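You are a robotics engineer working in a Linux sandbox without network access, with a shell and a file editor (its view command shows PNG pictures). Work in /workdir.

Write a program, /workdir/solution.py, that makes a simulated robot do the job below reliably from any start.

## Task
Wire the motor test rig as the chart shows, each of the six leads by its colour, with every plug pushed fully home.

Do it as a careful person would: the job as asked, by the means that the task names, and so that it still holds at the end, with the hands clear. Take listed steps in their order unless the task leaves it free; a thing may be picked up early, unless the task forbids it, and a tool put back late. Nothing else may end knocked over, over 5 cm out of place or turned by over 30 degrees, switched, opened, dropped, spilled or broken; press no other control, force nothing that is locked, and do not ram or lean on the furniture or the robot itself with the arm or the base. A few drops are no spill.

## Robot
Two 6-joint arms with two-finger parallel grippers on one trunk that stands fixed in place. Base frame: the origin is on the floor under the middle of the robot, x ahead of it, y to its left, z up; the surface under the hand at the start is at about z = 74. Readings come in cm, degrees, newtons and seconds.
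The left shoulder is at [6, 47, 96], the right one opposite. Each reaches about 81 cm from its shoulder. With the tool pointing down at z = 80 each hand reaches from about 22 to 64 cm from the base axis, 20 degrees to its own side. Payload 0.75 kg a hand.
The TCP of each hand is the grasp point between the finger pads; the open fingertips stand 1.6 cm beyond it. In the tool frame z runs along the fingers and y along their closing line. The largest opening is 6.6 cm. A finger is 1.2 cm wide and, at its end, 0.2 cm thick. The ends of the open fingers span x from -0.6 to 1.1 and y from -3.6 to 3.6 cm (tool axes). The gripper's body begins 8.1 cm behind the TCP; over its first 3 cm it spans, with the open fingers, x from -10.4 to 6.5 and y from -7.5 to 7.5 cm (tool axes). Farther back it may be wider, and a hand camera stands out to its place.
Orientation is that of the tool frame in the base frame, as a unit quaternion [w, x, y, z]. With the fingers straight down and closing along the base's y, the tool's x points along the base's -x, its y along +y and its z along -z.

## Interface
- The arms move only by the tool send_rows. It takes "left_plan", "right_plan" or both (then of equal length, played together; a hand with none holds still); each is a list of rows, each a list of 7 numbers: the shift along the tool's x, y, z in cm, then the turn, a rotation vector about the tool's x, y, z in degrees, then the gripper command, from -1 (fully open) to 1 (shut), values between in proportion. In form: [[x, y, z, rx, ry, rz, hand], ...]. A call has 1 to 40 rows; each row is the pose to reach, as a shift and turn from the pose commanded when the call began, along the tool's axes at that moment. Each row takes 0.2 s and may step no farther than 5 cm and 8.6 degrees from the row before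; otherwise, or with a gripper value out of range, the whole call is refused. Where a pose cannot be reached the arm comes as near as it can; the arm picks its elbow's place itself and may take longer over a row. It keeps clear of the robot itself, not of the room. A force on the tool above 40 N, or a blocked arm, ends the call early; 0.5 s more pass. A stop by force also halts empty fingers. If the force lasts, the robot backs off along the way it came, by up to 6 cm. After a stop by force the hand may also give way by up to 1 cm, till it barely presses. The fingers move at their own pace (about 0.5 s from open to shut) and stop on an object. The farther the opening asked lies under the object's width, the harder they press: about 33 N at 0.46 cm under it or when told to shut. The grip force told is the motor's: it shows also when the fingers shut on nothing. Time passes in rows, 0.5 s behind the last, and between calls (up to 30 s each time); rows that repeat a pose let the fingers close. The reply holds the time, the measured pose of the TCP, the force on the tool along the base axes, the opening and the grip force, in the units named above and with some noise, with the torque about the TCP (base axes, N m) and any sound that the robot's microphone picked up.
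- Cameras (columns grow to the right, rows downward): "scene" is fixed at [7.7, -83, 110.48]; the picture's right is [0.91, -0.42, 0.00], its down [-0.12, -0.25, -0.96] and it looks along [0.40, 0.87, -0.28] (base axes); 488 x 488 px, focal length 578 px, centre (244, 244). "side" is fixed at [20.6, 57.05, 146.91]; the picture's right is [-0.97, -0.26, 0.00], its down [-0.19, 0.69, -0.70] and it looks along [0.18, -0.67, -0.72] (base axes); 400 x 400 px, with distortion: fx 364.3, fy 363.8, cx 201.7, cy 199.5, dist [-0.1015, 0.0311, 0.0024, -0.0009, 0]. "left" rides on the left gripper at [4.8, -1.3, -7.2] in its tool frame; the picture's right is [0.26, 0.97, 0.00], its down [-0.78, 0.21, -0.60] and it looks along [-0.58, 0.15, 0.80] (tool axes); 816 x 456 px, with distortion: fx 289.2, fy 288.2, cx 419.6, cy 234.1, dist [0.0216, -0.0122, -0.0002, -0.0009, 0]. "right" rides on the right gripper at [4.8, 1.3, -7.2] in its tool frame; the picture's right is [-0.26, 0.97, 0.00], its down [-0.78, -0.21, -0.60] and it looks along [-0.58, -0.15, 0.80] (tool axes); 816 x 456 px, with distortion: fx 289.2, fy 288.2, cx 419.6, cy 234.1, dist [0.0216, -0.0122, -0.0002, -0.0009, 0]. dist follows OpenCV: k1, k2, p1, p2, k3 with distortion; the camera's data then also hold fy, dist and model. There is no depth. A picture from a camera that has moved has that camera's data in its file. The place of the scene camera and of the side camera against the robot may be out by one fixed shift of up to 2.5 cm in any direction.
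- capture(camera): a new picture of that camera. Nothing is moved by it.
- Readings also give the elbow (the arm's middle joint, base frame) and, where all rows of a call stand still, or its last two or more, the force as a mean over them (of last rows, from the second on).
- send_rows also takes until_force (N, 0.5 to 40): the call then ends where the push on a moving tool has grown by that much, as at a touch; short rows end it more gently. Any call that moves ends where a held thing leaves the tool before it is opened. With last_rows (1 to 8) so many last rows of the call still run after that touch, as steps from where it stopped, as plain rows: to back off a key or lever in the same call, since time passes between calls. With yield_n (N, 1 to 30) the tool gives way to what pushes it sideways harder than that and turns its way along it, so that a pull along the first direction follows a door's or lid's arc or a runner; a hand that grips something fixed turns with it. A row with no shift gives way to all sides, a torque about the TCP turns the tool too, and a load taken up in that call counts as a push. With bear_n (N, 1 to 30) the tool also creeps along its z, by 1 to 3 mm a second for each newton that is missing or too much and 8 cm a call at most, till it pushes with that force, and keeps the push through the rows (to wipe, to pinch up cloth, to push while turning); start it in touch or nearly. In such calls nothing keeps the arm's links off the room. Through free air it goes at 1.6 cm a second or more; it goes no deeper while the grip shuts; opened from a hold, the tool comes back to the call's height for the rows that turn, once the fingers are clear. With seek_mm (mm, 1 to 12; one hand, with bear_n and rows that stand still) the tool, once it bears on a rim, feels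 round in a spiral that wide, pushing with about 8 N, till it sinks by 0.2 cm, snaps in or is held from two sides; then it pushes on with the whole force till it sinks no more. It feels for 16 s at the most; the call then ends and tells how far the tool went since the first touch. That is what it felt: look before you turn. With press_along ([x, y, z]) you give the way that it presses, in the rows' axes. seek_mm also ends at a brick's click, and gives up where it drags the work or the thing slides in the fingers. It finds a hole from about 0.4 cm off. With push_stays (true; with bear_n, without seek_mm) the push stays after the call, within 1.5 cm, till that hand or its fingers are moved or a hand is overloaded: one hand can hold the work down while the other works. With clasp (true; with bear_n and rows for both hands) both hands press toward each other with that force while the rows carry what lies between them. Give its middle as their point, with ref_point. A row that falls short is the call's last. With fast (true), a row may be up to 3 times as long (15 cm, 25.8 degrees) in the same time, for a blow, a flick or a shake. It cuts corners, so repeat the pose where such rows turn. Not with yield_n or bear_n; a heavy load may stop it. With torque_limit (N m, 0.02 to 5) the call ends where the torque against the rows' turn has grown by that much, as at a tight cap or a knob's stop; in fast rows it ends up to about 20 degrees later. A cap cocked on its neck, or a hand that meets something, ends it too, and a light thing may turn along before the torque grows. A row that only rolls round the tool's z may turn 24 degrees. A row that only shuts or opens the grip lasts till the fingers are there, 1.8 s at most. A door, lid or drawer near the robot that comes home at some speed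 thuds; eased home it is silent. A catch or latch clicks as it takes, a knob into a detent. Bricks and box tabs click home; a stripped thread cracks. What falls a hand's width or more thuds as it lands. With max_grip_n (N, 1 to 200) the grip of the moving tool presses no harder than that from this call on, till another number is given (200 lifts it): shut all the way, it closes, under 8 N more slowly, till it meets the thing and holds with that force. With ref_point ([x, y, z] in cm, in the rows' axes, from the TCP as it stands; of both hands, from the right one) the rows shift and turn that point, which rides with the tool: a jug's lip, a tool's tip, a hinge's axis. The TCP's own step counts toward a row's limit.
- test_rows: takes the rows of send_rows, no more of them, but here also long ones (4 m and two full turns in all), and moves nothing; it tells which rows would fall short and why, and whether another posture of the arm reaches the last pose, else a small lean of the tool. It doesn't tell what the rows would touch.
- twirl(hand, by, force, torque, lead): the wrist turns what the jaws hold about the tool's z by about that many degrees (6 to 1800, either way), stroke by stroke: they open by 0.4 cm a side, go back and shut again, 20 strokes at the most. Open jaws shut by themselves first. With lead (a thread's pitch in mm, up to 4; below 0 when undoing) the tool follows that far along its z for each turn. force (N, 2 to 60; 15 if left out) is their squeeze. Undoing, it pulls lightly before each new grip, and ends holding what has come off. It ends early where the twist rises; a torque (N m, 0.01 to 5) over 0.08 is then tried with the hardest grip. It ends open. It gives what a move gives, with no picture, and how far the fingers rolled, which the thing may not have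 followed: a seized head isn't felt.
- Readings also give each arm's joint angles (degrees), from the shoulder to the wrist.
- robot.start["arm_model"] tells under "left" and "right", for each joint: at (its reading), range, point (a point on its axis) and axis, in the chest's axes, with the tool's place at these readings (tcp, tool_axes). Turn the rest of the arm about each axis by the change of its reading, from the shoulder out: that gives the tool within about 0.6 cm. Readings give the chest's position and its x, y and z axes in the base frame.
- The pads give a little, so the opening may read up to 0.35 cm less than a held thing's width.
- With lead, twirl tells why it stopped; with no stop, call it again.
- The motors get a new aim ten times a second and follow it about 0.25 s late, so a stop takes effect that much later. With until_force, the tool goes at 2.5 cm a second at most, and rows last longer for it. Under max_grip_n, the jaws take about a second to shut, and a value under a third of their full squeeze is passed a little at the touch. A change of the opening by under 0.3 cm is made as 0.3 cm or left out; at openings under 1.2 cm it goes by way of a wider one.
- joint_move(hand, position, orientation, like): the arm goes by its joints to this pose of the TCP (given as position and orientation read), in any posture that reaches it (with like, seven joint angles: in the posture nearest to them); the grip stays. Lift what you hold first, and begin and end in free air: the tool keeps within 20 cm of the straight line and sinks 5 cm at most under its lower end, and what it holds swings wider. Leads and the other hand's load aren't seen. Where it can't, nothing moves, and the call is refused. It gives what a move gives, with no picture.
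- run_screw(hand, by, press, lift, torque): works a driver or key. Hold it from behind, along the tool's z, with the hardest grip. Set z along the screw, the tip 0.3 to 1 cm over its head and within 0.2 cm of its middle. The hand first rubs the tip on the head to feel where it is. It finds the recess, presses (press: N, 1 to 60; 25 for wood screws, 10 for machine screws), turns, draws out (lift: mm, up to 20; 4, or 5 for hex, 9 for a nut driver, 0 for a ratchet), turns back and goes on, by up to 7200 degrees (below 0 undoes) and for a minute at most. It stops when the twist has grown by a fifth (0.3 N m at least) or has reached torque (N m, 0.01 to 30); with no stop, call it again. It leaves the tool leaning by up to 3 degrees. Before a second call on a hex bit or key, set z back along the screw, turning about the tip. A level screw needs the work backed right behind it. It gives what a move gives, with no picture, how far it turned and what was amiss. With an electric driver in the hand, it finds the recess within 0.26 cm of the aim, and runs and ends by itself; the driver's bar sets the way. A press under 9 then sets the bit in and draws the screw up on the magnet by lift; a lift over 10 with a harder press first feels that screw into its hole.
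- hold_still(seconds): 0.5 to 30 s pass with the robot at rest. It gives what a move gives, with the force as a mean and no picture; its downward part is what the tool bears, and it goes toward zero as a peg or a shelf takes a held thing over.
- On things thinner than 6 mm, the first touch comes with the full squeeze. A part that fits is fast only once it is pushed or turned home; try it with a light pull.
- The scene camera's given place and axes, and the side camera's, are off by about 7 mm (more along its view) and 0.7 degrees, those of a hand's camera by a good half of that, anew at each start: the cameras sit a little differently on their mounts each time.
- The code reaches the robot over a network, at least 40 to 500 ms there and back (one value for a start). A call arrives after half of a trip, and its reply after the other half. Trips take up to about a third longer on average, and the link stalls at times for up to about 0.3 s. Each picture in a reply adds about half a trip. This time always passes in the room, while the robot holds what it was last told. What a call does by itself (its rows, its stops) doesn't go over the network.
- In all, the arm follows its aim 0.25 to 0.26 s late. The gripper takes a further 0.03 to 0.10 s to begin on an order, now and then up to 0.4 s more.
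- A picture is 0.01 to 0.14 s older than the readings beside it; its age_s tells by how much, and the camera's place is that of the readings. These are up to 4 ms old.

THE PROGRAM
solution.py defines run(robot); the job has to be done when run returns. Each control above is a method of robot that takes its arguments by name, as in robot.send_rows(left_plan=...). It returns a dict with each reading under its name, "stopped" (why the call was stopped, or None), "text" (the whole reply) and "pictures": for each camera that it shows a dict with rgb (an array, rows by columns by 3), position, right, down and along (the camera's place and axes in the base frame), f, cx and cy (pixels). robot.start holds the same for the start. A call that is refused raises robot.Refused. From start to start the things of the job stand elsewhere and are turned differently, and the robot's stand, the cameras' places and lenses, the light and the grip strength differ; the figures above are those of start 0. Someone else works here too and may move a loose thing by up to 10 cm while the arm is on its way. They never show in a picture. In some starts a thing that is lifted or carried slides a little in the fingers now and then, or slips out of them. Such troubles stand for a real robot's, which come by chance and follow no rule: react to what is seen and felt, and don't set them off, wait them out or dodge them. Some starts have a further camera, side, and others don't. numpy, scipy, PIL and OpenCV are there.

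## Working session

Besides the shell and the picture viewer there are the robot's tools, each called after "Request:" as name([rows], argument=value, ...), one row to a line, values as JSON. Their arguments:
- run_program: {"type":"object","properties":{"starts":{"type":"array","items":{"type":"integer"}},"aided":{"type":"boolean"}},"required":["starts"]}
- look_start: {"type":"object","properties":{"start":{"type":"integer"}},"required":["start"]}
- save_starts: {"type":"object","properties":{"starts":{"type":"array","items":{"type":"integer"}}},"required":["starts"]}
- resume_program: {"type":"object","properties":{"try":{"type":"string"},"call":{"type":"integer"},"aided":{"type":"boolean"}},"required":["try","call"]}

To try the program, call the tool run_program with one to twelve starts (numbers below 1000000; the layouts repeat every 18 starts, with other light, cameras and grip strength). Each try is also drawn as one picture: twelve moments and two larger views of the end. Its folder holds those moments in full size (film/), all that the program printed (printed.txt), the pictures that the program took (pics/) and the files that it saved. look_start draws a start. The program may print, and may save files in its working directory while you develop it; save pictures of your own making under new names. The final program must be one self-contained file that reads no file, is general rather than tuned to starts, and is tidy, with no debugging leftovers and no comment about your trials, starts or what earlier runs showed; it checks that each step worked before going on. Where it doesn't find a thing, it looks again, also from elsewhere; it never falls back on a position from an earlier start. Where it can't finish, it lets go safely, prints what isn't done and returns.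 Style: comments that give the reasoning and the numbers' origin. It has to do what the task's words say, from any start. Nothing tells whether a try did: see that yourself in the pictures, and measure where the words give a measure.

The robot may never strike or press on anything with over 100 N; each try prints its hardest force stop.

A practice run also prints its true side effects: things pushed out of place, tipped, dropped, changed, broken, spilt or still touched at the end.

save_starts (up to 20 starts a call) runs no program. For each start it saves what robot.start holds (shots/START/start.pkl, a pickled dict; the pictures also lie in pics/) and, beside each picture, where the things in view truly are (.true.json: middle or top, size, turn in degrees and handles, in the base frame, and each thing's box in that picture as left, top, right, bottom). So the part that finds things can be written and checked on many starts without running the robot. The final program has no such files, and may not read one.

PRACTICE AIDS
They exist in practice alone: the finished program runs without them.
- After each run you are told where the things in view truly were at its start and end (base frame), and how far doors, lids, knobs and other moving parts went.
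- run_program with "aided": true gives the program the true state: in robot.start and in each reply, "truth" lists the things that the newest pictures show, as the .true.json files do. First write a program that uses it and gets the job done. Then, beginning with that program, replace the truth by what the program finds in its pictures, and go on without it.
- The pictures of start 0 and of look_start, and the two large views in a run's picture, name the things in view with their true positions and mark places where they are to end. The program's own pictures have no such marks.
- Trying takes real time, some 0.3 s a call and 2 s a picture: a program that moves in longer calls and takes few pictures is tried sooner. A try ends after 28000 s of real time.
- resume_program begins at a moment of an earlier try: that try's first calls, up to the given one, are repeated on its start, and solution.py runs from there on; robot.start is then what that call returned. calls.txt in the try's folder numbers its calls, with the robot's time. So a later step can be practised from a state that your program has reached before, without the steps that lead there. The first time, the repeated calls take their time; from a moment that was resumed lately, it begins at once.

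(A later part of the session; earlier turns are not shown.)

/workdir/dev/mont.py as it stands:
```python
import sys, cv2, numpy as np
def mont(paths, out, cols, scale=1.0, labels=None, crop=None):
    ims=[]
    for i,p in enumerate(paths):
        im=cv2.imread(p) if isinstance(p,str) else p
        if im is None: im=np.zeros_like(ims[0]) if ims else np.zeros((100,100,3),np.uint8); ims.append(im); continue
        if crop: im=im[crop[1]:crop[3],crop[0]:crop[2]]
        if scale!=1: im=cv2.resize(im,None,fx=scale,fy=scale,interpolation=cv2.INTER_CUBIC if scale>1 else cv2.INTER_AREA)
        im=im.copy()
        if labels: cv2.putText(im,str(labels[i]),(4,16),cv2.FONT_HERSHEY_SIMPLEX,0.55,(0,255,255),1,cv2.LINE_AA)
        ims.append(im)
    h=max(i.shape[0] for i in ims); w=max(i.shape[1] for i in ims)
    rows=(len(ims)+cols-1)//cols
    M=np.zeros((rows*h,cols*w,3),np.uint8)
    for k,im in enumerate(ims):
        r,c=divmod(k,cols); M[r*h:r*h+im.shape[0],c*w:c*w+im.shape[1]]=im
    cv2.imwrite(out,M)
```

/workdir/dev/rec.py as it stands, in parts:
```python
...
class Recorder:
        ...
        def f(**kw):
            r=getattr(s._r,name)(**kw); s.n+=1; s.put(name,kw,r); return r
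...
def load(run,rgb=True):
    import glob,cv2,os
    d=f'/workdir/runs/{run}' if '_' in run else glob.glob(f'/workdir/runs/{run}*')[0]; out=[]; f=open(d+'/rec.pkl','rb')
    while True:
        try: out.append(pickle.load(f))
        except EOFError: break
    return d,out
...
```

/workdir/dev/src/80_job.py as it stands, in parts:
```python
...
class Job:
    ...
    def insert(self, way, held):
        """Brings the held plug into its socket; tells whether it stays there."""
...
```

```bash
cd /workdir/dev/src; sed -n 1,330p 80_job.py
```

```text
# ------------------------------------------------------------------ the job

# A plug that is fully home is measured within 0.7 mm of its socket's face. A cable that brushes it can make it
# creep out by a millimetre or two, though it stays behind its catch.
SNUG, LOOSE = 0.08, 0.2
# The opening reads 0 with nothing between the pads, and 0.6 mm or more with a cable.
EMPTY = 0.03
# The wider a lead's span, the later its turn: its cable then comes to lie on other cables and not on loose plugs.
ORDER = sorted(LEADS, key=lambda lead: abs(ROW[lead.device] - lead.port))


def squared(held):
    """A plug's pose in the tool's frame once the jaws have centred it and set two faces against the pads."""
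    ahead = unit(held[:3, 0] * [1, 0, 1])
    across = np.array([0, np.sign(held[1, 1]), 0])
    return pose(middle_of(held) * [1, 0, 1], np.c_[ahead, across, np.cross(ahead, across)]) @ pose([BODY / 2, 0, 0])


def shifted(plug, by, dip=0.0, roll=0.0):
    """A plug moved along its own axes and turned about its middle."""
    return plug @ pose(np.subtract(by, [BODY / 2, 0, 0]), rot([0, dip, 0]) @ rot([roll, 0, 0])) @ pose([BODY / 2, 0, 0])


class Job:
    def __init__(self, robot):
        self.link = Link(robot)
        self.arms = [Arm("left", self.link), Arm("right", self.link)]
        self.working = self.bench = None

    # ---- getting about

    def use(self, arm):
        """The arms share the middle of the table, so only one is out at a time."""
        if self.working not in (None, arm):
            self.travel(self.working, parked(self.working), gap=6.6)
        self.working = arm

    def travel(self, arm, target, gap=None, height=8.0):
        """Goes up, across and down, above the plugs that are in their sockets."""
        def above(tool):
            return raised(tool, max(0, self.bench.table + height - tool[2, 3]))

        if above(arm.tool)[2, 3] > arm.tool[2, 3] + 1 and not arm.move(above(arm.tool)):
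            return False
        if arm.astray:
            arm.restate()
        return arm.move(*arm.swing(arm.tool, above(target)), target, gap=gap)

    def descend(self, arm, site, pitch, opening, height=1.4):
        """Lowers the fingertips on to a site, after lining up at a height above it; tells whether they got there."""
        downward = pose(rotation=rot([0, 90, 0]))
        rail = Rail(arm, site @ pose([0, 0, height]) @ downward, inv(fingertips(pitch)) @ downward)
        arm.grip = 1 - opening / 3.3
        # Stopping half a centimetre short means that a finger has landed on something.
        return rail.line_up((0, 0), 0.1) and rail.press(height) and rail.tip[0] > height - 0.5

    # ---- looking

    def survey(self):
        """Calibrates both arms and finds the rig and the plugs; tells whether that worked."""
        left, right = self.arms
        right.move(parked(right))
        views = []
        for shift in ((0, 0, 0), (-3, 3, 2), (-1, -3, 4)):
            fresh = [look_round(arm, shift) for arm in self.arms]
            views += sum(fresh, [])
            mounted = [calibrate_mount(arm, own[:4]) for arm, own in zip(self.arms, fresh)]
            # Well calibrated rays meet within about a third of a pixel.
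            units = all(mounted) and calibrate_joints(self.arms, views) < 0.7 and find_rig(views)
            note("survey", mounted, units and units["driver"][:3, 3], left.offsets, right.offsets)
            if units:
                self.bench = Bench(self.arms, units)
                self.bench.chart(views)
                self.bench.loose = {lead: [fit.frame for fit in self.bench.map.plugs(lead)] for lead in LEADS}
                return True
        return False

    def look_down(self, place):
        """A picture from above a place on the table or, where the arms are too short for that, from straight behind it."""
        # Any farther forward, the gripper's body would come near the chart.
        x, y = np.clip(place[0], 26, self.bench.row[0, 3] - 6), np.clip(place[1], -70, 70)
        options = [(back + 4 * (arm is not self.working), arm, tool_pose([x - back, y, self.bench.table + 13], 0, 3 * back - 12))
                   for arm in self.arms for back in range(14)]
        _, arm, target = min(options, key=lambda option: option[0] + 100 * max(0, 3 - option[1].slack(option[2])))
        self.use(arm)
        self.travel(arm, target, gap=6.6)
        return arm.look()

    def refind(self, lead):
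        """Looks for a lead's loose plugs, first where they last lay and then ever farther from there."""
        bench, missing = self.bench, len(self.bench.open_sockets(lead))
        places = [middle_of(plug) for plug in bench.loose[lead]] or [apply(bench.row, [-12, 2.5 * lead.port, 0])]
        last = np.mean(places, axis=0)
        if norm(places[0] - last) < 5:
            places = [last]
        sweep = [apply(bench.row, [depth, along, 0]) for along in range(-40, 41, 10) for depth in (-7, -15, -23)]
        sweep = sorted(sweep, key=lambda place: norm(place - last))
        views, found = {}, []
        for place in places + sweep:
            views[self.look_down(place)] = place
            if len(views) >= len(places):
                bench.chart(list(views)[-4:])
                found = [fit.frame for fit in bench.map.plugs(lead, missing)]
                if len(found) == missing or found and len(views) >= len(places) + 2:
                    break

        # What lies in the way is judged from nearly straight above, where height does not shift it sideways.
        def off_aim(view, plug):
            return np.abs((views[view] - middle_of(plug))[:2] / [6, 3.2]).max()

        for plug in found:
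            if all(off_aim(view, plug) > 1 for view in views):
                views[self.look_down(middle_of(plug))] = middle_of(plug)
        if found:
            bench.chart(list(dict.fromkeys(min(views, key=lambda view: off_aim(view, plug)) for plug in found)))
        bench.loose[lead] = found
        note("  refind", lead.name, len(views), [(middle_of(f), round(heading_of(f)), round(roll_of(f))) for f in found])

    def close_look(self, arm, grasp):
        """The plug as seen from just above it, or None; it may have been moved meanwhile, or lie tilted."""
        view, fits = arm.look(), []
        for x, z in itertools.product((0, -0.5, 0.5), (0, 0.4)):
            # Tilted or rolled, a plug rests on an end or an edge, with its middle higher.
            starts = [raised(shifted(grasp.plug, [x, 0, 0], dip, roll), z + abs(dip) / 45 + abs(roll) / 120)
                      for dip in (0, -12, 15) for roll in (0, -22, 22, -45, 45)]
            fits += [fit_model([view], grasp.lead.solids(), start, [0.4, 0.4, 0.2, 5, 5, 6], (14, 9, 5, 3, 2))
                     for start in starts]
            best = max(fits, key=lambda fit: fit.share - (abs(dip_of(fit.frame)) + abs(roll_of(fit.frame))) / 200)
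            if best.share > 0.55:
                break
        note("  hover", (x, z, round(roll_of(best.frame))), round(best.share, 2), round(dip_of(best.frame)), between(grasp.plug, best.frame), self.link.robot.n)
        return best.frame if best.share > 0.5 else None

    def in_hand(self, views, lead, held):
        """The plug's pose in the tool's frame as some pictures show it, or None."""
        views, prior, reaches = [view.from_tool() for view in views], squared(held), (10, 6, 4, 2, 2)
        best = fit_model(views, lead.solids(), prior, [0.15, 0.05, 0.15, 1, 4, 1], reaches)
        note("  in hand", round(best.share, 2), best.count, between(prior, best.frame), views[0].gap, self.link.robot.n)
        if best.share < 0.63:
            # It may have slid or swung between the pads. To be believed, another pose has to fit clearly better,
            # and not merely by hiding much of the outline behind the fingers.
            starts = [shifted(prior, [x, 0, z], dip) for x in (-0.6, 0, 0.6) for z in (-0.5, 0, 0.3) for dip in (-20, 0, 20)]
            fits = [fit_model(views, lead.solids(), start, [0.3, 0.05, 0.3, 1, 10, 1], reaches) for start in starts]
            better = [fit for fit in fits if fit.share > best.share + 0.1 and fit.count > 0.65 * best.count]
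            best = max([best] + better, key=lambda fit: fit.share)
            note("  in hand again", round(best.share, 2), best.count, between(prior, best.frame))
        return best.frame if best.share > 0.4 else None

    def fit_socket(self, socket, views, plug_in):
        """The socket as some pictures show it; taken from the posture in which it is entered, the arm's errors cancel."""
        frame = self.bench.units[socket.unit]
        parts = UNITS[socket.unit] + placed(self.bench.plugged_parts(socket), inv(frame))
        hidden = {view: placed(socket.lead.solids(), inv(frame) @ plug_in(view)) for view in views}
        fit = fit_model(views, lambda view: parts + hidden[view], frame, [0.2, 0.2, 0.15, 0.4, 0.4, 0.5], (8, 5, 3, 2, 2))
        note("  socket", round(fit.share, 2), fit.count, between(frame, fit.frame))
        return socket.frame({socket.unit: fit.frame})

    def seat_of(self, socket, view):
        """The socket as seen, and how far its plug stands out of it; that is infinite if there is none."""
        lead, expected = socket.lead, socket.frame(self.bench.units)
        home = self.fit_socket(socket, [view], lambda view: expected)
        body, _, *tail = lead.solids()
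        parts = [body, *tail] + placed(self.bench.plugged_parts(socket), inv(home))
        sigma = [0.3, 0.06, 0.06, 3 if len(lead.tip) == 3 else 20, 3, 3]
        fits = [fit_model([view], parts, home @ pose([-out, 0, 0]), sigma, (6, 4, 3, 2))
                for out in np.arange(0, lead.tip[0], 0.3)]
        best = max(fits, key=lambda fit: fit.share)
        note("  seated", lead.name, socket.unit, round(best.share, 2), best.count, between(home, best.frame), self.link.robot.n)
        # A plug shows on half of its outline or more, and an empty socket matches up to a sixth of it.
        return home, -between(home, best.frame)[0] if best.share > 0.35 else np.inf

    def stand_out(self, socket):
        """How far a plug stands out of its socket; it takes two looks to call the socket empty.

        Seen from above and along the row, a plug shows against the table and not against the casing.
        """
        home = socket.frame(self.bench.units)
        arms = sorted(self.arms, key=lambda arm: norm(arm.shoulder - home[:3, 3]))
        for turn in (70, 45):
            targets = [(arm, home @ flat_pose([-3, 0, 0], -turn * arm.side) @ tool_pose([-7.4, 0, 6.5], 0, pitch))
                       for pitch in (0, 10, 20, 30) for arm in arms]
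            arm, target = next((pair for pair in targets if within_reach(*pair)), targets[0])
            self.use(arm)
            self.travel(arm, target, gap=6.6)
            _, out = self.seat_of(socket, arm.look())
            if out < np.inf:
                break
        return out

    # ---- handling

    def pick(self, way):
        """Takes a plug just off the table; gives the way as it was taken and the plug's pose in the tool's frame."""
        arm, bench, grasp, lead = way.arm, self.bench, way.grasp, way.grasp.lead
        self.use(arm)
        if not self.travel(arm, raised(grasp.site, 3.5) @ fingertips(way.pitch), grasp.opening + 0.6 if grasp.by_body else 4):
            return way, None
        plug = self.close_look(arm, grasp) if grasp.back < DANGLING else grasp.plug
        if plug is None:
            return way, None
        site = pose((middle_of(plug) - middle_of(grasp.plug)) * [1, 1, 0]) @ grasp.site
        if grasp.by_body and abs(dip_of(plug)) > 6:
            site = raised(site, max(0, middle_of(plug)[2] - 0.7 - site[2, 3]))
        if abs(dip_of(plug) - bench.dips[lead]) > 6:
            bench.dips[lead] = round(dip_of(plug))
            if way.socket:
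                way = bench.direct([grasp._replace(site=site)], way.socket)
                note("  tilted", way and way.pitch)
                if way is None or way.arm is not arm or not arm.move(raised(site, 3.5) @ fingertips(way.pitch)):
                    return way, None
        if grasp.by_body and not grasp.skims and abs(roll_of(plug)) > 10 and not on_its_side(plug, lead):
            site = bench.rolled(way, site, plug)
            note("  rolled", round(roll_of(plug)), round(roll_of(site)), site[2, 3] - middle_of(plug)[2])
        # The pads give by 0.5 to 1.1 mm on a plug, and by less if a cable is caught beside it.
        low, high = (2 * lead.body[0] - 0.3, 2 * lead.body[0] - 0.04) if grasp.by_body else (EMPTY, 0.75)
        if grasp.by_body and on_its_side(grasp.plug, lead):
            low = 2 * lead.body[1] - 0.3
        if self.descend(arm, site, way.pitch, grasp.opening):
            arm.set_gap(0)
        note("  shut", arm.gap, self.link.reply[arm.hand + "_wrist_force"])
        if not low < arm.gap < high:
            self.let_go(arm, grasp.opening)
            return way, None
        held = inv(arm.tool) @ plug
        if grasp.draw:
            arm.move(grasp.drawn @ arm.tool, stride=1.0, free=False)
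        return way, held

    def let_go(self, arm, opening):
        arm.set_gap(opening)
        arm.move(pose([-0.4, 0, 3]) @ arm.tool)

    def lay_down(self, way, site):
        """Carries what is held to a place, with the fingertips a little higher than they were when taking it."""
        arm, hand = way.arm, fingertips(way.pitch)
        # A plug that dangles from its cable would fold under it, unless the hand draws back as it sinks.
        dangling = max(0, way.grasp.back - BODY - RELIEF)
        start = site @ pose([dangling, 0, 1.5 + 1.2 * dangling])
        if self.travel(arm, start @ hand, height=max(7, way.grasp.back + 1)) and arm.gap > EMPTY:
            arm.move(raised(site, 0.15) @ hand, stride=2.0, free=False)
        self.let_go(arm, way.grasp.opening + 0.3)

    def move_aside(self, way):
        if way.spot is None:
            self.let_go(way.arm, way.grasp.opening)
            return
        site = way.spot @ pose([-way.grasp.back, 0, 0])
        self.lay_down(way, raised(site, way.grasp.site[2, 3] - site[2, 3]))
        plugs = self.bench.loose[way.grasp.lead]
        plugs[:] = [way.spot if plug is way.grasp.plug else plug for plug in plugs]

    def topple(self, lead, plug):
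        """Tips a plug that stands on its narrow side over, by brushing across its top."""
        bench, way = self.bench, np.sign(roll_of(plug)) * (1 if abs(roll_of(plug)) < 75 else self.bench.chance.choice([1, -1]))
        # The fingertips pass above a plug that lies flat.
        site = flat_pose([*middle_of(plug)[:2], bench.table + 2 * lead.body[1] + 0.05], heading_of(plug))
        for pitch, arm in itertools.product((10, 20, 30, 40), self.arms):
            start, end = (site @ pose([0, side * way, 0]) for side in (-1.4, 1.8))
            if all(bench.can_reach(arm, frame @ fingertips(pitch), 0) for frame in (start, end)):
                self.use(arm)
                if self.travel(arm, raised(start, 3) @ fingertips(pitch), gap=0) and self.descend(arm, start, pitch, 0, 0.8):
                    arm.move(end @ fingertips(pitch), stride=0.5, free=False)
                note("  topple", arm.hand, pitch, way, between(end @ fingertips(pitch), arm.tool))
                return

    def sight(self, way, held):
        """Carries the held plug up to its socket and measures both; gives the rail between them, or None."""
        arm, socket, lead = way.arm, way.socket, way.socket.lead
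        rail = Rail(arm, socket.frame(self.bench.units), held, lead.tip[0])
        # A plug that slides in the fingers or slips out of them stops the arm on the way.
        if not any(arm.gap > lead.body[0] and self.travel(arm, lookout(rail.tool(rail.length))) for _ in range(2)):
            note("  lost", arm.gap)
            return None
        # A dark plug shows best against the table and a light one against the casing. With the hand
        # a little to the camera's side, the socket shows between the fingers.
        views = [arm.look()]
        if not arm.move(rail.tool(-2.5, (-0.6 * arm.side, 0.8))):
            return None
        views.append(arm.look())
        rail.held = self.in_hand(views, lead, held)
        if rail.held is None:
            return None
        end = rail.tool(rail.length - 0.1)
        if not (within_reach(arm, end, care=0.5) and clear_of_rig(end, self.bench.row, 2) and arm.move(rail.tool(-0.9))):
            note("  awkward", arm.slack(end), arm.inverse(end), clear_of_rig(end, self.bench.row, 2))
            return None
        views.append(arm.look())
        fit = fit_model([view.from_tool() for view in views], lead.solids(), rail.held, [0.1, 0.05, 0.1, 1, 3, 1], (4, 3, 2, 2))
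        note("  in hand all", round(fit.share, 2), fit.count, between(rail.held, fit.frame))
        rail.held = fit.frame
        rail.home = self.fit_socket(socket, views[1:], lambda view: view.tool @ rail.held)
        return rail

    def insert(self, way, held):
        """Brings the held plug into its socket; tells whether it stays there."""
        # A socket's chamfer catches the tip from about 1.2 mm off, so further tries are spread by as much.
        # A push beside the socket swings the plug between the pads, so it is measured anew each time.
        for aside in ((0, 0), (0, 0.1), (0, -0.12), (0.15, 0.05), (-0.15, 0.05)):
            rail = self.sight(way, squared(held))
            if rail is None:
                return False
            note("  aim", aside)
            if rail.line_up(aside, (0.2, 0.05, 0.05)) and rail.push_home() or not rail.withdraw():
                return True
            held = rail.held
        return False

    def plug_in(self, way, held):
        """Takes the held plug to its socket and lets go of it; tells whether it is in there."""
        arm, bench, socket, lead = way.arm, self.bench, way.socket, way.socket.lead
        inserted = self.insert(way, held)
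        if not inserted and arm.gap > EMPTY:
            arm.move(pose(-1.5 * bench.row[:3, 0]) @ arm.tool)
            self.lay_down(way, way.grasp.site)
            return False
        bench.loose[lead] = [plug for plug in bench.loose[lead] if plug is not way.grasp.plug]
        below = flat_pose([*arm.tool[:2, 3], bench.table], 0)
        self.let_go(arm, 2 * lead.body[0] + 0.9)
        # A plug that has slipped from the fingers either sticks in the socket or lies somewhere below the hand.
        out = 0 if inserted else self.stand_out(socket)
        if out == np.inf:
            bench.loose[lead].append(below)
            return False
        bench.plugged.add(socket)
        if out > SNUG:
            self.reseat(socket, out)
        return True

    def plan(self, lead):
        """The next way for a lead, after a look at what the first pictures have left out, or None."""
```

```bash
cd /workdir/dev/src; sed -n '331,$p' 80_job.py; cat ../mk.py ../devtail.py
```

```text
        bench = self.bench
        way = bench.next_way(lead)
        if bench.setbacks[lead] % 4 == 3:
            # A plug that is propped up on other cables is not where the map has it, so it is fetched down from there.
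            return self.plan_haul(lead) or way
        if way is None or way.grasp.risk > 0.5:
            # The fingers may have hidden the cable.
            places = [apply(plug, [-8, side, 0]) for plug in bench.loose[lead] for side in (4, -4)]
        elif way.spot is not None and norm(way.spot[:2, 3] - way.grasp.plug[:2, 3]) > 7:
            places = [middle_of(way.spot)]
        else:
            return way
        bench.chart(bench.map.views + [self.look_down(place) for place in places])
        way = bench.next_way(lead)
        if way is None or way.grasp.risk > 0.5:
            way = min(filter(None, [way, self.plan_haul(lead)]), key=lambda way: way.cost, default=None)
        return way

    def plan_haul(self, lead):
        """Looks for a piece of a lead's cable that lies free, and then again from straight above it."""
        bench = self.bench
        low, high = sorted([lead.port, ROW[lead.device]])
        places = [apply(bench.row, [-12, along, 0]) for along in np.arange(low - 4, high + 9, 8)]
        bench.chart(bench.map.views + [self.look_down(place) for place in places])
        way = bench.haul(lead)
        if way is None:
            return None
        bench.chart([self.look_down(way.grasp.site[:3, 3])])
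        return bench.haul(lead, near=way.grasp.site[:3, 3])

    def wire(self, lead, patient):
        """Works on a lead until both its plugs are in, for at most eight attempts."""
        bench = self.bench
        for attempt in range(8):
            if not bench.open_sockets(lead):
                return
            checkpoint(self)
            self.refind(lead)
            tipped = [plug for plug in bench.loose[lead] if on_its_side(plug, lead)]
            # A lead that lies across its neighbour is twisted by it, and falls flat once that has been moved.
            if patient and (not bench.loose[lead] or tipped and attempt == 0):
                return
            way = self.plan(lead)
            if tipped and (way is None or way.socket is None) and attempt % 3 < 2:
                self.topple(lead, tipped[0])
                continue
            if way is None:
                note("NO WAY", lead.name)
                return
            note(lead.name, "->", way.socket.unit if way.socket else "TUG" if way.spot is None else "", way.arm.hand, way.pitch, "back", way.grasp.back, f"skew{way.grasp.skew:.0f}" * bool(way.grasp.skew), "open", round(way.grasp.opening, 1), "risk", round(way.grasp.risk, 2), "covered" * bool(way.grasp.draw) + "SKIM" * way.grasp.skims, "" if way.spot is None else f"STAGE {way.spot[:2, 3]} {heading_of(way.spot):.0f}", "t", self.link.reply["time_s"], "call", self.link.robot.n)
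            grasp = way.grasp
            way, held = self.pick(way)
            if held is None:
                note("  FAILED pick")
                bench.failed_grasps.append(grasp)
                bench.setbacks[lead] += 1
            elif way.socket is None:
                self.move_aside(way)
                bench.setbacks[lead], bench.moves[lead] = 0, bench.moves[lead] + 1
            elif self.plug_in(way, held):
                bench.setbacks[lead] = bench.moves[lead] = bench.dips[lead] = 0
            else:
                note("  FAILED insert")
                bench.setbacks[lead] += 1

    def reseat(self, socket, out):
        """Takes hold of a plug that stands out of its socket, and pushes it home."""
        lead, home = socket.lead, socket.frame(self.bench.units)
        opening, behind = 2 * lead.body[0] + 0.9, pose([-out, 0, 0])
        for _, arm, pitch in sorted(self.bench.givers(socket), key=lambda giver: giver[0])[:1]:
            self.use(arm)
            if not self.travel(arm, raised(home, 3.5) @ behind @ hold(pitch), opening + 0.6):
                return
            # Measured again from here, where the arm's errors are the same as in the grasp.
            home, _ = self.seat_of(socket, arm.look())
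            if self.descend(arm, home @ behind @ pose([-1.45, 0, -0.4]), pitch, opening):
                arm.set_gap(0)
                note("  reseat", lead.name, socket.unit, arm.gap)
                # A plug that is still behind its catch has only friction to overcome, and will not snap.
                rail = Rail(arm, home, inv(arm.tool) @ home @ behind, lead.tip[0])
                rail.push_home(FORCES if out > LOOSE else FORCES[:1])
            self.let_go(arm, opening)

    def inspect(self):
        """How far each plug stands out of its socket; the work on one lead may have loosened another."""
        bench = self.bench
        sockets = sorted(SOCKETS, key=lambda socket: socket.frame(bench.units)[1, 3])
        outs = {socket: self.stand_out(socket) for socket in sockets}
        bench.plugged = {socket for socket in sockets if outs[socket] < np.inf}
        return outs

    def wire_all(self):
        """Works until a look at all sockets finds nothing to do; gives those whose plugs are not home."""
        for lead in ORDER:
            self.wire(lead, patient=True)
        pushes = Counter()
        for _ in range(5):
            for lead in ORDER:
                self.wire(lead, patient=False)
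            checkpoint(self)
            outs = self.inspect()
            # Where a taut cable keeps drawing a plug back against its catch, more pushing gains nothing.
            amiss = [socket for socket, out in outs.items() if out > min(SNUG + 0.04 * pushes[socket], LOOSE)]
            if not amiss:
                return []
            for socket in amiss:
                if socket in self.bench.plugged:
                    self.reseat(socket, outs[socket])
            pushes.update(amiss)
        return [socket for socket, out in self.inspect().items() if out > LOOSE]


def run(robot):
    job = Job(robot)
    if not (restore(job) or job.survey()):
        print("Not done: the rig could not be made out, so no lead was touched.")
        return
    faults = job.wire_all()
    job.use(None)
    for socket in faults:
        print(f"Not done: the {socket.lead.name} lead is not fully home in the {socket.unit}.")
    note("OPEN", [(socket.lead.name, socket.unit) for socket in faults], "t", job.link.reply["time_s"], "call", robot.n)
"""builds a development solution.py: the parts + recorder + log + checkpoints.  mk.py [try:call[:hack file]]... for resumes"""
import glob,sys
from rec import load
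src=''.join(open(f).read()+'\n\n' for f in sorted(glob.glob('/workdir/dev/src/*.py')))
C=[]
for a in sys.argv[1:]:
    run,call,*hack=a.split(':'); call=int(call); d,L=load(run); first=open(d+'/log.txt').readline().split(); base=int(first[1]) if first[0]=='@' else 0
    r=next(r for _,_,r in L[call-base::-1] if 'left_position' in r)
    C.append((r['left_position']+r['right_position'],d,call,open(hack[0]).read() if hack else ''))
src+=f'CANDIDATES={C!r}\n'+open('/workdir/dev/devtail.py').read()
open('/workdir/solution.py','w').write(src)
import sys, time, traceback, pickle
sys.path.insert(0, '/workdir/dev')
from rec import Recorder, load
np.set_printoptions(precision=2, suppress=True, linewidth=200, legacy='1.25')
_log = open('log.txt', 'w'); _run = run; _states = {}; _t0 = time.time()
def note(*words): print(*words, file=_log, flush=True)
_ARM = ('offsets', 'mount', 'seen_mount', 'given_mount', 'command', 'grip', 'sag')
def checkpoint(job):
    b = job.bench
    _states[job.link.robot.n] = pickle.dumps(dict(arms=[{k: getattr(a, k) for k in _ARM} for a in job.arms], units=b.units, loose={l.name: p for l, p in b.loose.items()},
        plugged=[SOCKETS.index(s) for s in b.plugged], working=job.working and job.working.hand, dips={l.name: d for l, d in b.dips.items()}))
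    pickle.dump(_states, open('states.pkl', 'wb')); note('@', job.link.robot.n, round(time.time() - _t0), round(time.process_time()))
def restore(job):
    if not RESUME: return False
    s = pickle.loads(pickle.load(open(RESUME[0] + '/states.pkl', 'rb'))[RESUME[1]])
    for a, d in zip(job.arms, s['arms']): a.__dict__.update(d)
    b = job.bench = Bench(job.arms, s['units']); b.loose = {l: s['loose'][l.name] for l in LEADS}; b.plugged = {SOCKETS[k] for k in s['plugged']}
    b.dips.update({l: s.get('dips', {}).get(l.name, 0) for l in LEADS})
    job.working = {a.hand: a for a in job.arms}.get(s['working']); return True
RESUME = None
def run(robot):
    global RESUME
    if CANDIDATES:
        here = np.r_[robot.start['left_position'], robot.start['right_position']]
        _, *RESUME = min(CANDIDATES, key=lambda c: norm(here - c[0])); exec(RESUME[2], globals())
    r = Recorder(robot)
    if RESUME:
        first = load(RESUME[0].split('/')[-1])[1][0][2]; r.start = dict(robot.start); r.n = RESUME[1]; note('@', r.n, 0, 0)
        for k in ('arm_model', 'chest position'): r.start.setdefault(k, first[k])
        r.start['pictures'] = first['pictures']
        r.f.seek(0); r.f.truncate(); r.put('start', {}, r.start)
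    try: _run(r)
    except Exception:
        note(traceback.format_exc()); raise
    note('real', round(time.time() - _t0), 'cpu', round(time.process_time()))
```

```bash
cd /workdir/dev/src; sed -n '58,110p' 70_plan.py; cat ../lg.py | head -60; ls /workdir; ls /workdir/tries 2>/dev/null | tail -5
```

```text
def within_reach(arm, tool, care=1.0):
    """Whether the arm gets there short of being straight, and clear of the wrist's singular posture.

    Plans are made with full care, which leaves room for things to turn out a little differently.
    """
    joints, spare = arm.inverse(tool), care * np.array([12, 4, 4, 12, 12, 12])  # the wrist's readings may be far off
    return (arm.slack(tool) > 1.8 * care and joints[4] > 16 * care and abs(joints[3]) < 110
            and (joints > arm.limits[:, 0] + spare).all() and (joints < arm.limits[:, 1] - spare).all())


def clear_of_rig(tool, row, gap):
    """Whether the hand stays before the units or above them, and short of the chart behind them."""
    edge = np.linspace(FINGER_EDGES[0, 0], FINGER_EDGES[0, 1], 8)
    finger = np.vstack([edge, FINGER[0].points, FINGER[2].points]) + [0, gap / 2, 0]
    depth, _, height = apply(inv(row) @ tool, np.vstack([PALM.points, finger, finger * [1, -1, 1]])).T
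    # The casings are up to 7.4 cm high; set back by a centimetre, knobs and flags reach 10.5 cm.
    return bool(((depth < -0.15) | (height > 7.8) & (depth < 0.9) | (height > 11.5) & (depth < 8.5)).all())


def touches(tool, gap, points, margin):
    local = apply(inv(tool), points)
    mirrored = np.c_[local[:, 0], np.abs(local[:, 1]) - gap / 2, local[:, 2]]
    return PALM.holds(local, margin).any() or any(part.holds(mirrored, margin).any() for part in FINGER)


class Grasp(NamedTuple):
    """A place at which to take a loose plug, by its body or by the cable behind it."""
    lead: Lead
    plug: np.ndarray
    back: float       # how far behind the plug's front
    skew: float       # how far the jaws are turned against the plug, which they square up as they shut
    site: np.ndarray  # the frame of the fingertips there
    opening: float
    risk: float       # how many square cm of cable are in the way of the fingertips
    draw: float       # how far it is drawn back along the table before it is lifted
    skims: bool = False  # whether the fingertips take only the upper half of the body

    @property
    def by_body(self):
        return self.back < BODY

    @property
    def drawn(self):
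        """The shift that takes it out backwards from under what lies across it."""
        return pose([0, 0, 0.2] - self.draw * (self.site[:3, :3] @ rot([0, 0, -self.skew]))[:, 0])

    @property
    def cost(self):
        """Best is a clear and square hold round the middle of the body, with a wide opening."""
        if self.by_body:
            spare_lost = width_at(self.lead, self.skew) + 0.5 - self.opening / 2
            return 40 * self.risk + 4 * abs(self.back - 1.45) + abs(self.skew) / 5 + 10 * spare_lost + 5 * self.skims
        return 40 * self.risk + 1 + self.back
"""lg.py run [from to]: compact log"""
import sys,re
L=open(f'/workdir/runs/{sys.argv[1]}/log.txt').read().replace('array(','').split('\n')
a,b=(int(sys.argv[2]),int(sys.argv[3])) if len(sys.argv)>3 else (0,9999)
out=[];cur=0
f=lambda l:[float(x) for x in re.findall(r'-?\d+\.?\d*(?:e-?\d+)?',l)]
line=''
for l in L:
    t=l.strip()
    if t.startswith('@'):
        cur=int(t.split()[1]); 
        if line: out.append(line)
        line=f'@{cur}' if a<=cur<=b else ''; continue
    if not a<=cur<=b: continue
    v=f(t)
    if t.startswith('refind'): line+=f' {t.split()[1]}{int(v[0])}'+''.join(f'({v[k]:.0f},{v[k+1]:.0f} {v[k+3]:.0f}°'+(f' r{v[k+4]:.0f}' if abs(v[k+4])>15 else '')+')' for k in range(1,len(v),5))
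    elif '->' in t: line+=' | '+re.sub(r' t \d.*','',t.split('->')[1]).replace('back ','b').replace('open ','o').replace('risk ','r').replace(' b1.45','').replace(' r0.0 ',' ').replace(' o2.7','').replace('right ','R').replace('left ','L').replace('  ',' ').strip()+' |'
    elif t.startswith('hover'): line+=f' h{v[3]}'+(f'^{v[4]:.0f}' if abs(v[4])>6 else '')
    elif t.startswith('lower'): m=max(abs(v[1]-1.4),abs(v[2]),abs(v[3])); line+=f' d{m:.2f}' if m>0.2 else ''
    elif t.startswith('shut'): line+=f' g{v[0]}'
    elif t.startswith('in hand again'): line+=f' AGAIN{v[0]}({v[2]},{v[4]},{v[6]})' if v[0]>last+0.05 else ''
    elif t.startswith('in hand all'): line+=f' a{v[0]}'
    elif t.startswith('in hand'): line+=f' i{v[0]}'; last=v[0]
    elif t.startswith('socket'): line+=f' s{v[0]}'
    elif t.startswith('aim'): line+=' A'
    elif t.startswith('stroke'): line+='.'
    elif t.startswith('press'): line+=f' {int(v[0])}:{v[1]}'+('*' if 'snap' in t else '')
    elif t.startswith('withdraw'): line+=' W'
    elif t.startswith('seated'): line+=f' {t.split()[1][:3]}{t.split()[2][0]}:{v[0]}/{v[2]}'
    elif t.startswith('MISS'): line+=' M' if max(map(abs,v[1:]))<4 else ' '+t
    else: line+=' '+t[:170]
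out.append(line); print('\n'.join(o for o in out if o))
dev
pics
runs
shots
solution.py
start0
v
```

```bash
cd /workdir/dev; sed -n 1,60p ../runs/028_start122/log.txt | cut -c1-200; ls ../runs/028_start122/pics | head -20; cat pv.py
```

```text
@ 228 0 0
@ 228 355 1
  refind red 1 [(array([43.87,  3.56, 74.57]), -64, 1)]
red -> driver left 17 back 1.45  open 2.7 risk 0.0   t 407.5 call 231
  hover (0, 0, -42) 0.99 0 [  0.     0.07   0.3  -42.48  -1.48   2.54] 233
  tilted 30
  rolled -42 0 -0.7167465574847398
    stroke [-0.06  0.01  0.03] trim [0. 0. 0.]
    lower 0 [ 1.36 -0.06  0.04 -0.22 -0.05 -0.44] [-4.2, 3.9, 2.1]  236
  shut 1.91 [-3.3, 4.9, 2.2]
  FAILED pick
@ 239 368 1
  refind red 1 [(array([43.87,  3.55, 74.55]), -64, 12)]
red -> driver left 30 back 2.0  open 2.7 risk 0.0   t 426.3 call 242
  hover (0, 0, -40) 0.98 0 [  0.01   0.1    0.31 -52.4   -1.43  -0.  ] 244
  rolled -40 0 -0.7039720811657162
    stroke [-0.1   0.04 -0.04] trim [0. 0. 0.]
    stroke [0.03 0.03 0.1 ] trim [ 0.09 -0.03  0.04]
    lower 0 [ 1.44 -0.05  0.1  -0.2  -0.07 -0.18] [-3.8, 3.3, 2.6]  247
  shut 1.91 [-3.7, 4.2, 3.3]
  FAILED pick
@ 250 381 2
  refind red 1 [(array([43.83,  3.42, 74.55]), -64, 11)]
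red ->  left 20 back 1.0  open 2.7 risk 0.0  STAGE [40.47  0.28] -36 t 447.2 call 253
  hover (0, 0, -41) 0.98 0 [ -0.04   0.06   0.32 -52.11  -1.42  -0.24] 255
  rolled -41 0 -0.706827977534715
    stroke [-0.09  0.03 -0.04] trim [0. 0. 0.]
    lower 0 [ 1.5   0.   -0.18 -0.11  0.38 -0.16] [-1.3, 0.7, 2.3]  257
  shut 1.91 [-3.9, 5.6, 3.6]
  FAILED pick
@ 260 398 5
  refind red 1 [(array([43.88,  3.48, 74.55]), -64, 12)]
red -> TUG left 20 back 8.6 skew7 open 1.6 risk 0.0 covered  t 492.7 call 275
    stroke [-0.08  0.01  0.17] trim [0. 0. 0.]
    stroke [ 0.03  0.06 -0.02] trim [ 0.07 -0.01 -0.15]
    lower 0 [ 0.47  0.03  0.22 -0.26 -1.11  0.08] [-3.4, 3.5, 13.7]  279
  shut 1.68 [-3.4, 3.5, 13.7]
  FAILED pick
@ 281 432 10
  refind red 1 [(array([44.25,  3.45, 74.57]), -70, 13)]
red ->  left 20 back 3.6  open 1.7 risk 0.0  STAGE [43.47  0.29] -31 t 509.1 call 284
  hover (0, 0, -37) 0.99 0 [  0.06   0.11   0.24 -50.03  -0.23   1.09] 286
    stroke [ 0.03 -0.08  0.07] trim [0. 0. 0.]
    lower 0 [ 1.32 -0.18  0.03  0.12 -0.31 -0.25] [1.2, -1.0, 2.3]  288
  shut 0.59 [-2.6, 2.6, 5.2]
@ 294 459 14
  refind red 1 [(array([41.93,  1.1 , 74.57]), -75, 1)]
red -> driver left 30 back 1.45  open 2.7 risk 0.0   t 533.3 call 297
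  hover (0, 0, -42) 0.98 0 [ -0.     0.13   0.31 -43.81  -1.67   2.57] 299
  rolled -42 0 -0.7232645131550015
    stroke [0.1  0.12 0.01] trim [0. 0. 0.]
    stroke [ 0.02 -0.09 -0.  ] trim [-0.09 -0.11 -0.01]
    lower 0 [ 1.39 -0.15  0.01 -0.31  0.04 -0.04] [-4.4, 5.3, 2.6]  302
  shut 1.91 [-1.7, 2.9, 2.6]
  FAILED pick
@ 305 473 15
  refind red 1 [(array([41.9 ,  1.16, 74.57]), -77, 1)]
red -> driver left 40 back 2.0  open 2.7 risk 0.0   t 554.9 call 308
  hover (0, 0, -42) 0.93 0 [  0.06   0.15   0.33 -43.08  -2.03   2.37] 310
  rolled -42 0 -0.7394374249281555
272_left.json
272_left.png
274_left.json
274_left.png
283_left.json
283_left.png
286_left.json
286_left.png
295_left.json
295_left.png
298_left.json
298_left.png
306_left.json
306_left.png
309_right.json
309_right.png
313_left.json
313_left.png
315_left.json
315_left.png
"""pv.py run out cols scale calls... : montage of a run's captures by call number (a:b ranges), turned upright"""
import sys,cv2,glob,os,numpy as np
from mont import mont
from rec import picfiles,load
d,L=load(sys.argv[1]); F=picfiles(d); base=0
if os.path.exists(d+'/log.txt'):
    first=open(d+'/log.txt').readline().split()
    if first[0]=='@': base=int(first[1])
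calls=[n+base for n,(name,_,_) in enumerate(L) if name=='capture']; F=F[-len(calls):] if base else F
want=set()
for a in sys.argv[5:]: want|=set(range(*map(int,a.split(':')))) if ':' in a else {int(a)}
sel=[(c,f) for c,f in zip(calls,F) if c in want]
ims=[(255*(cv2.imread(f)[::-1,::-1]/255.)**0.7).astype(np.uint8) for c,f in sel]
mont(ims,f'/workdir/v/{sys.argv[2]}.png',int(sys.argv[3]),float(sys.argv[4]),labels=[f'{c} {os.path.basename(f)[4:9]}' for c,f in sel])
```

```bash
cd /workdir; ls shots | tr '\n' ' '; ls shots/0 shots/0/pics 2>/dev/null; cat dev/mont.py; ls runs | tail -30 | tr '\n' ' '
```

```text
0 1 10 1000 1001 11 12 13 14 15 16 17 18 19 2 20 21 22 23 3 36 37 38 39 4 5 5003 6 7 77777 8 9 shots/0:
pics
start.pkl

shots/0/pics:
000_left.json
000_left.png
000_left.true.json
000_right.json
000_right.png
000_right.true.json
000_scene.json
000_scene.png
000_scene.true.json
000_side.json
000_side.png
000_side.true.json
import sys, cv2, numpy as np
def mont(paths, out, cols, scale=1.0, labels=None, crop=None):
    ims=[]
    for i,p in enumerate(paths):
        im=cv2.imread(p) if isinstance(p,str) else p
        if im is None: im=np.zeros_like(ims[0]) if ims else np.zeros((100,100,3),np.uint8); ims.append(im); continue
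        if crop: im=im[crop[1]:crop[3],crop[0]:crop[2]]
        if scale!=1: im=cv2.resize(im,None,fx=scale,fy=scale,interpolation=cv2.INTER_CUBIC if scale>1 else cv2.INTER_AREA)
        im=im.copy()
        if labels: cv2.putText(im,str(labels[i]),(4,16),cv2.FONT_HERSHEY_SIMPLEX,0.55,(0,255,255),1,cv2.LINE_AA)
        ims.append(im)
    h=max(i.shape[0] for i in ims); w=max(i.shape[1] for i in ims)
    rows=(len(ims)+cols-1)//cols
    M=np.zeros((rows*h,cols*w,3),np.uint8)
    for k,im in enumerate(ims):
        r,c=divmod(k,cols); M[r*h:r*h+im.shape[0],c*w:c*w+im.shape[1]]=im
    cv2.imwrite(out,M)
024_start90 024_start92 024_start96 024_start99 025_start108 026_start109 026_start110 026_start111 026_start117 026_start123 026_start126 026_start132 026_start139 026_start141 026_start144 026_start150 026_start162 027_start112 027_start113 027_start115 027_start116 027_start118 027_start119 027_start120 027_start122 027_start124 027_start125 027_start129 027_start147 028_start122 
```

View /workdir/start0/pics/000_scene.png

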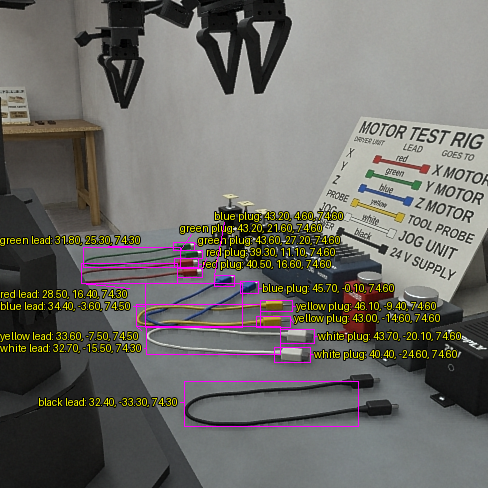

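```bash
cd /workdir/dev; export OMP_NUM_THREADS=1; cat > /tmp/ch.py <<'E'
import sys; sys.path.insert(0,'/workdir/dev')
from mont import mont
import pickle, numpy as np, cv2
S=list(range(18))+[1000,1001,5003,77777,36,37]
ims=[]
for s in S:
    st=pickle.load(open(f'/workdir/shots/{s}/start.pkl','rb'))
    im=np.ascontiguousarray(st['pictures']['scene']['rgb'][...,2::-1])
    ims.append(im[70:290,268:488])
mont(ims,'/workdir/v/a.png',6,1.15,labels=S)
E
python /tmp/ch.py
```

```text
(no output)
```

View /workdir/v/a.png

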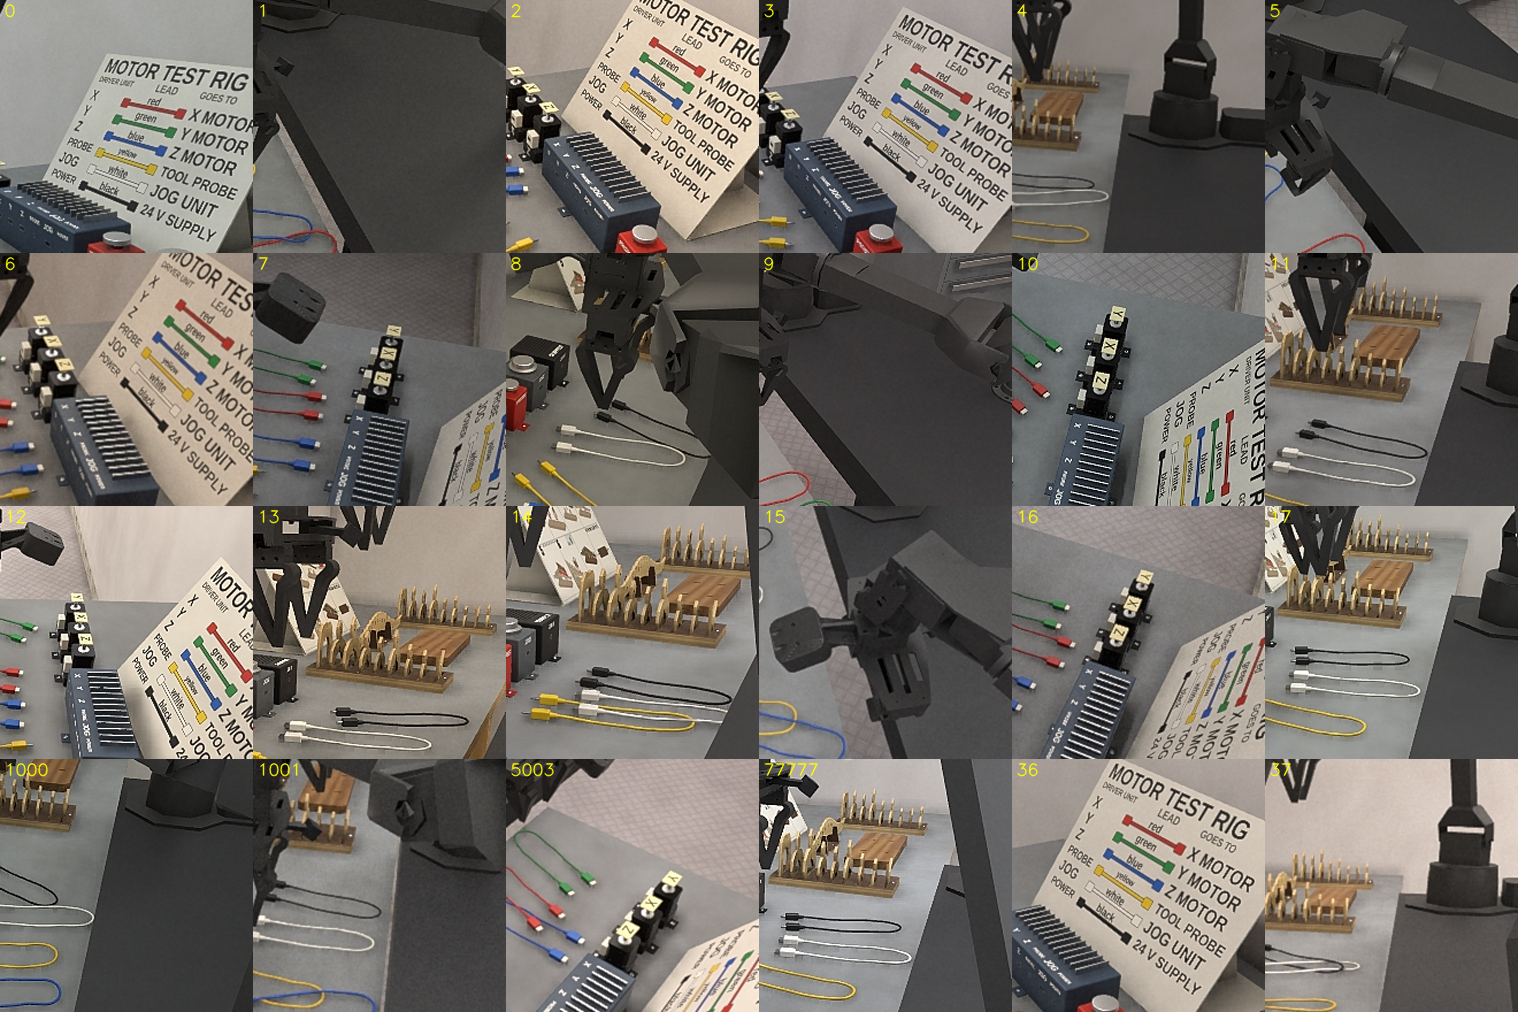

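```bash
cd /workdir/dev; export OMP_NUM_THREADS=1; cat > /tmp/ch.py <<'E'
import sys; sys.path.insert(0,'/workdir/dev')
from mont import mont
import pickle, numpy as np, cv2, glob, re
from rec import picfiles
R={}
for d in sorted(glob.glob('/workdir/runs/02[467]_start*')):
    R[int(d.split('start')[1])%18]=d
print(len(R))
ims=[];lab=[]
for k in sorted(R):
    F=sorted(glob.glob(R[k]+'/pics/*_left.png'))
    F=[f for f in F if not f.split('/')[-1].startswith('000')]
    im=cv2.imread(F[7])[::-1,::-1]
    ims.append((255*(im/255.)**0.7).astype(np.uint8)[0:300,60:660]); lab.append(k)
mont(ims,'/workdir/v/a.png',4,0.66,labels=lab)
E
python /tmp/ch.py
```

```text
18
```

View /workdir/v/a.png

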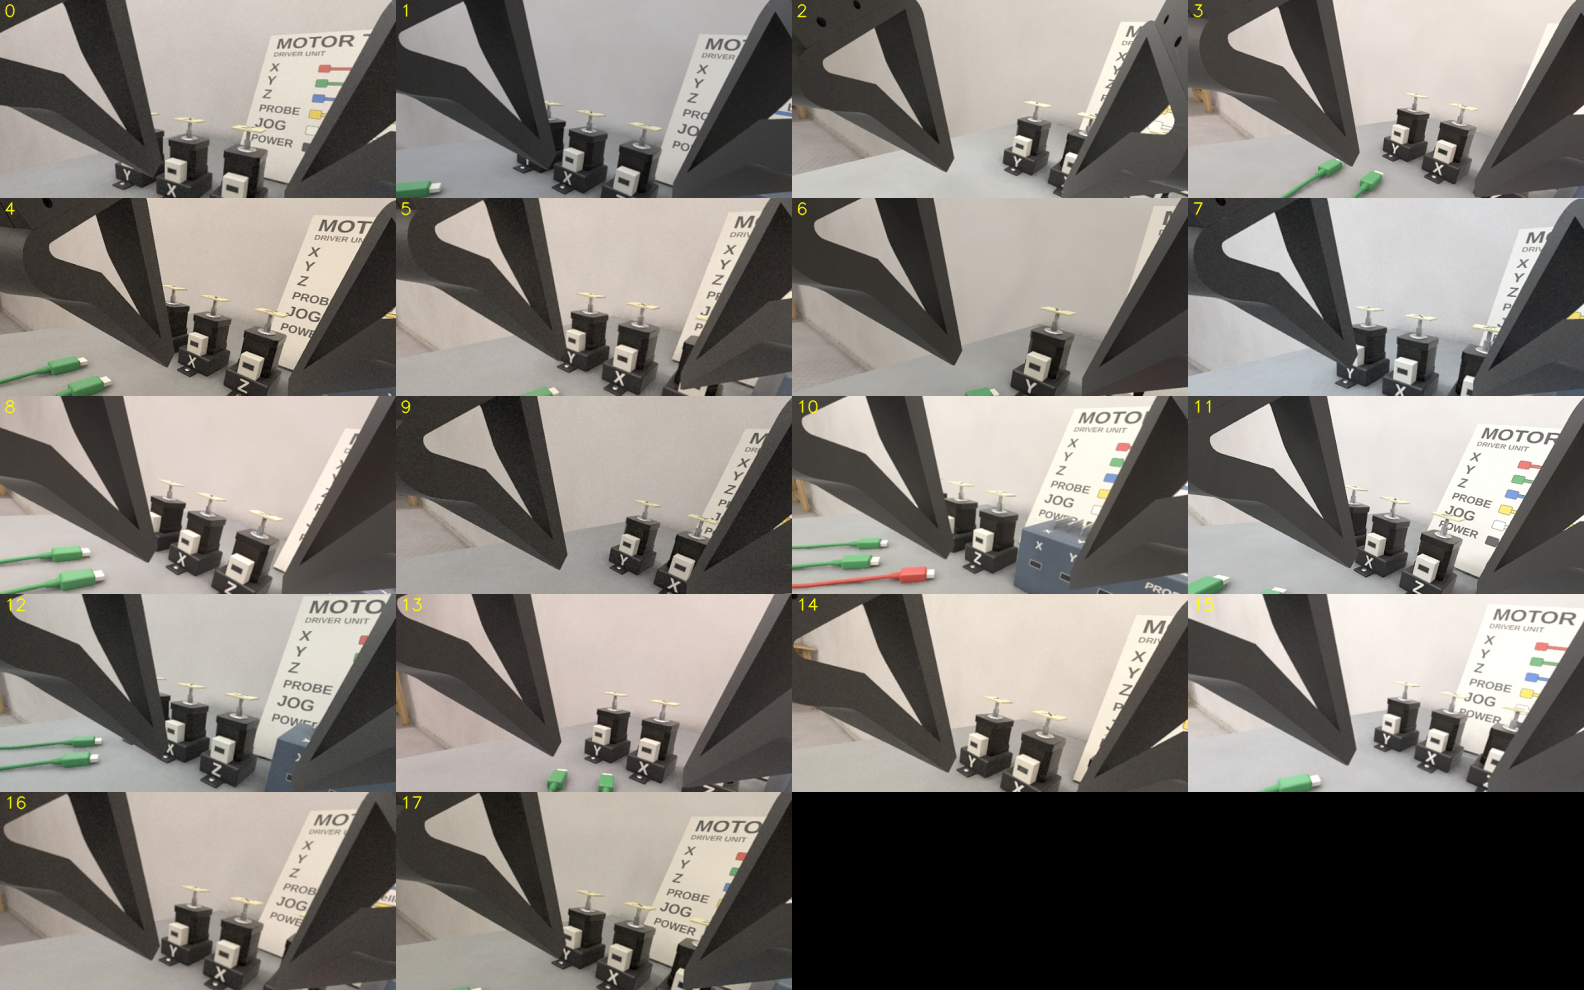

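```bash
cd /workdir/dev; export OMP_NUM_THREADS=1; sed -i 's/F\[7\]/F[9]/; s/\[0:300,60:660\]/[0:230,130:730]/' /tmp/ch.py; python /tmp/ch.py
```

```text
18
```

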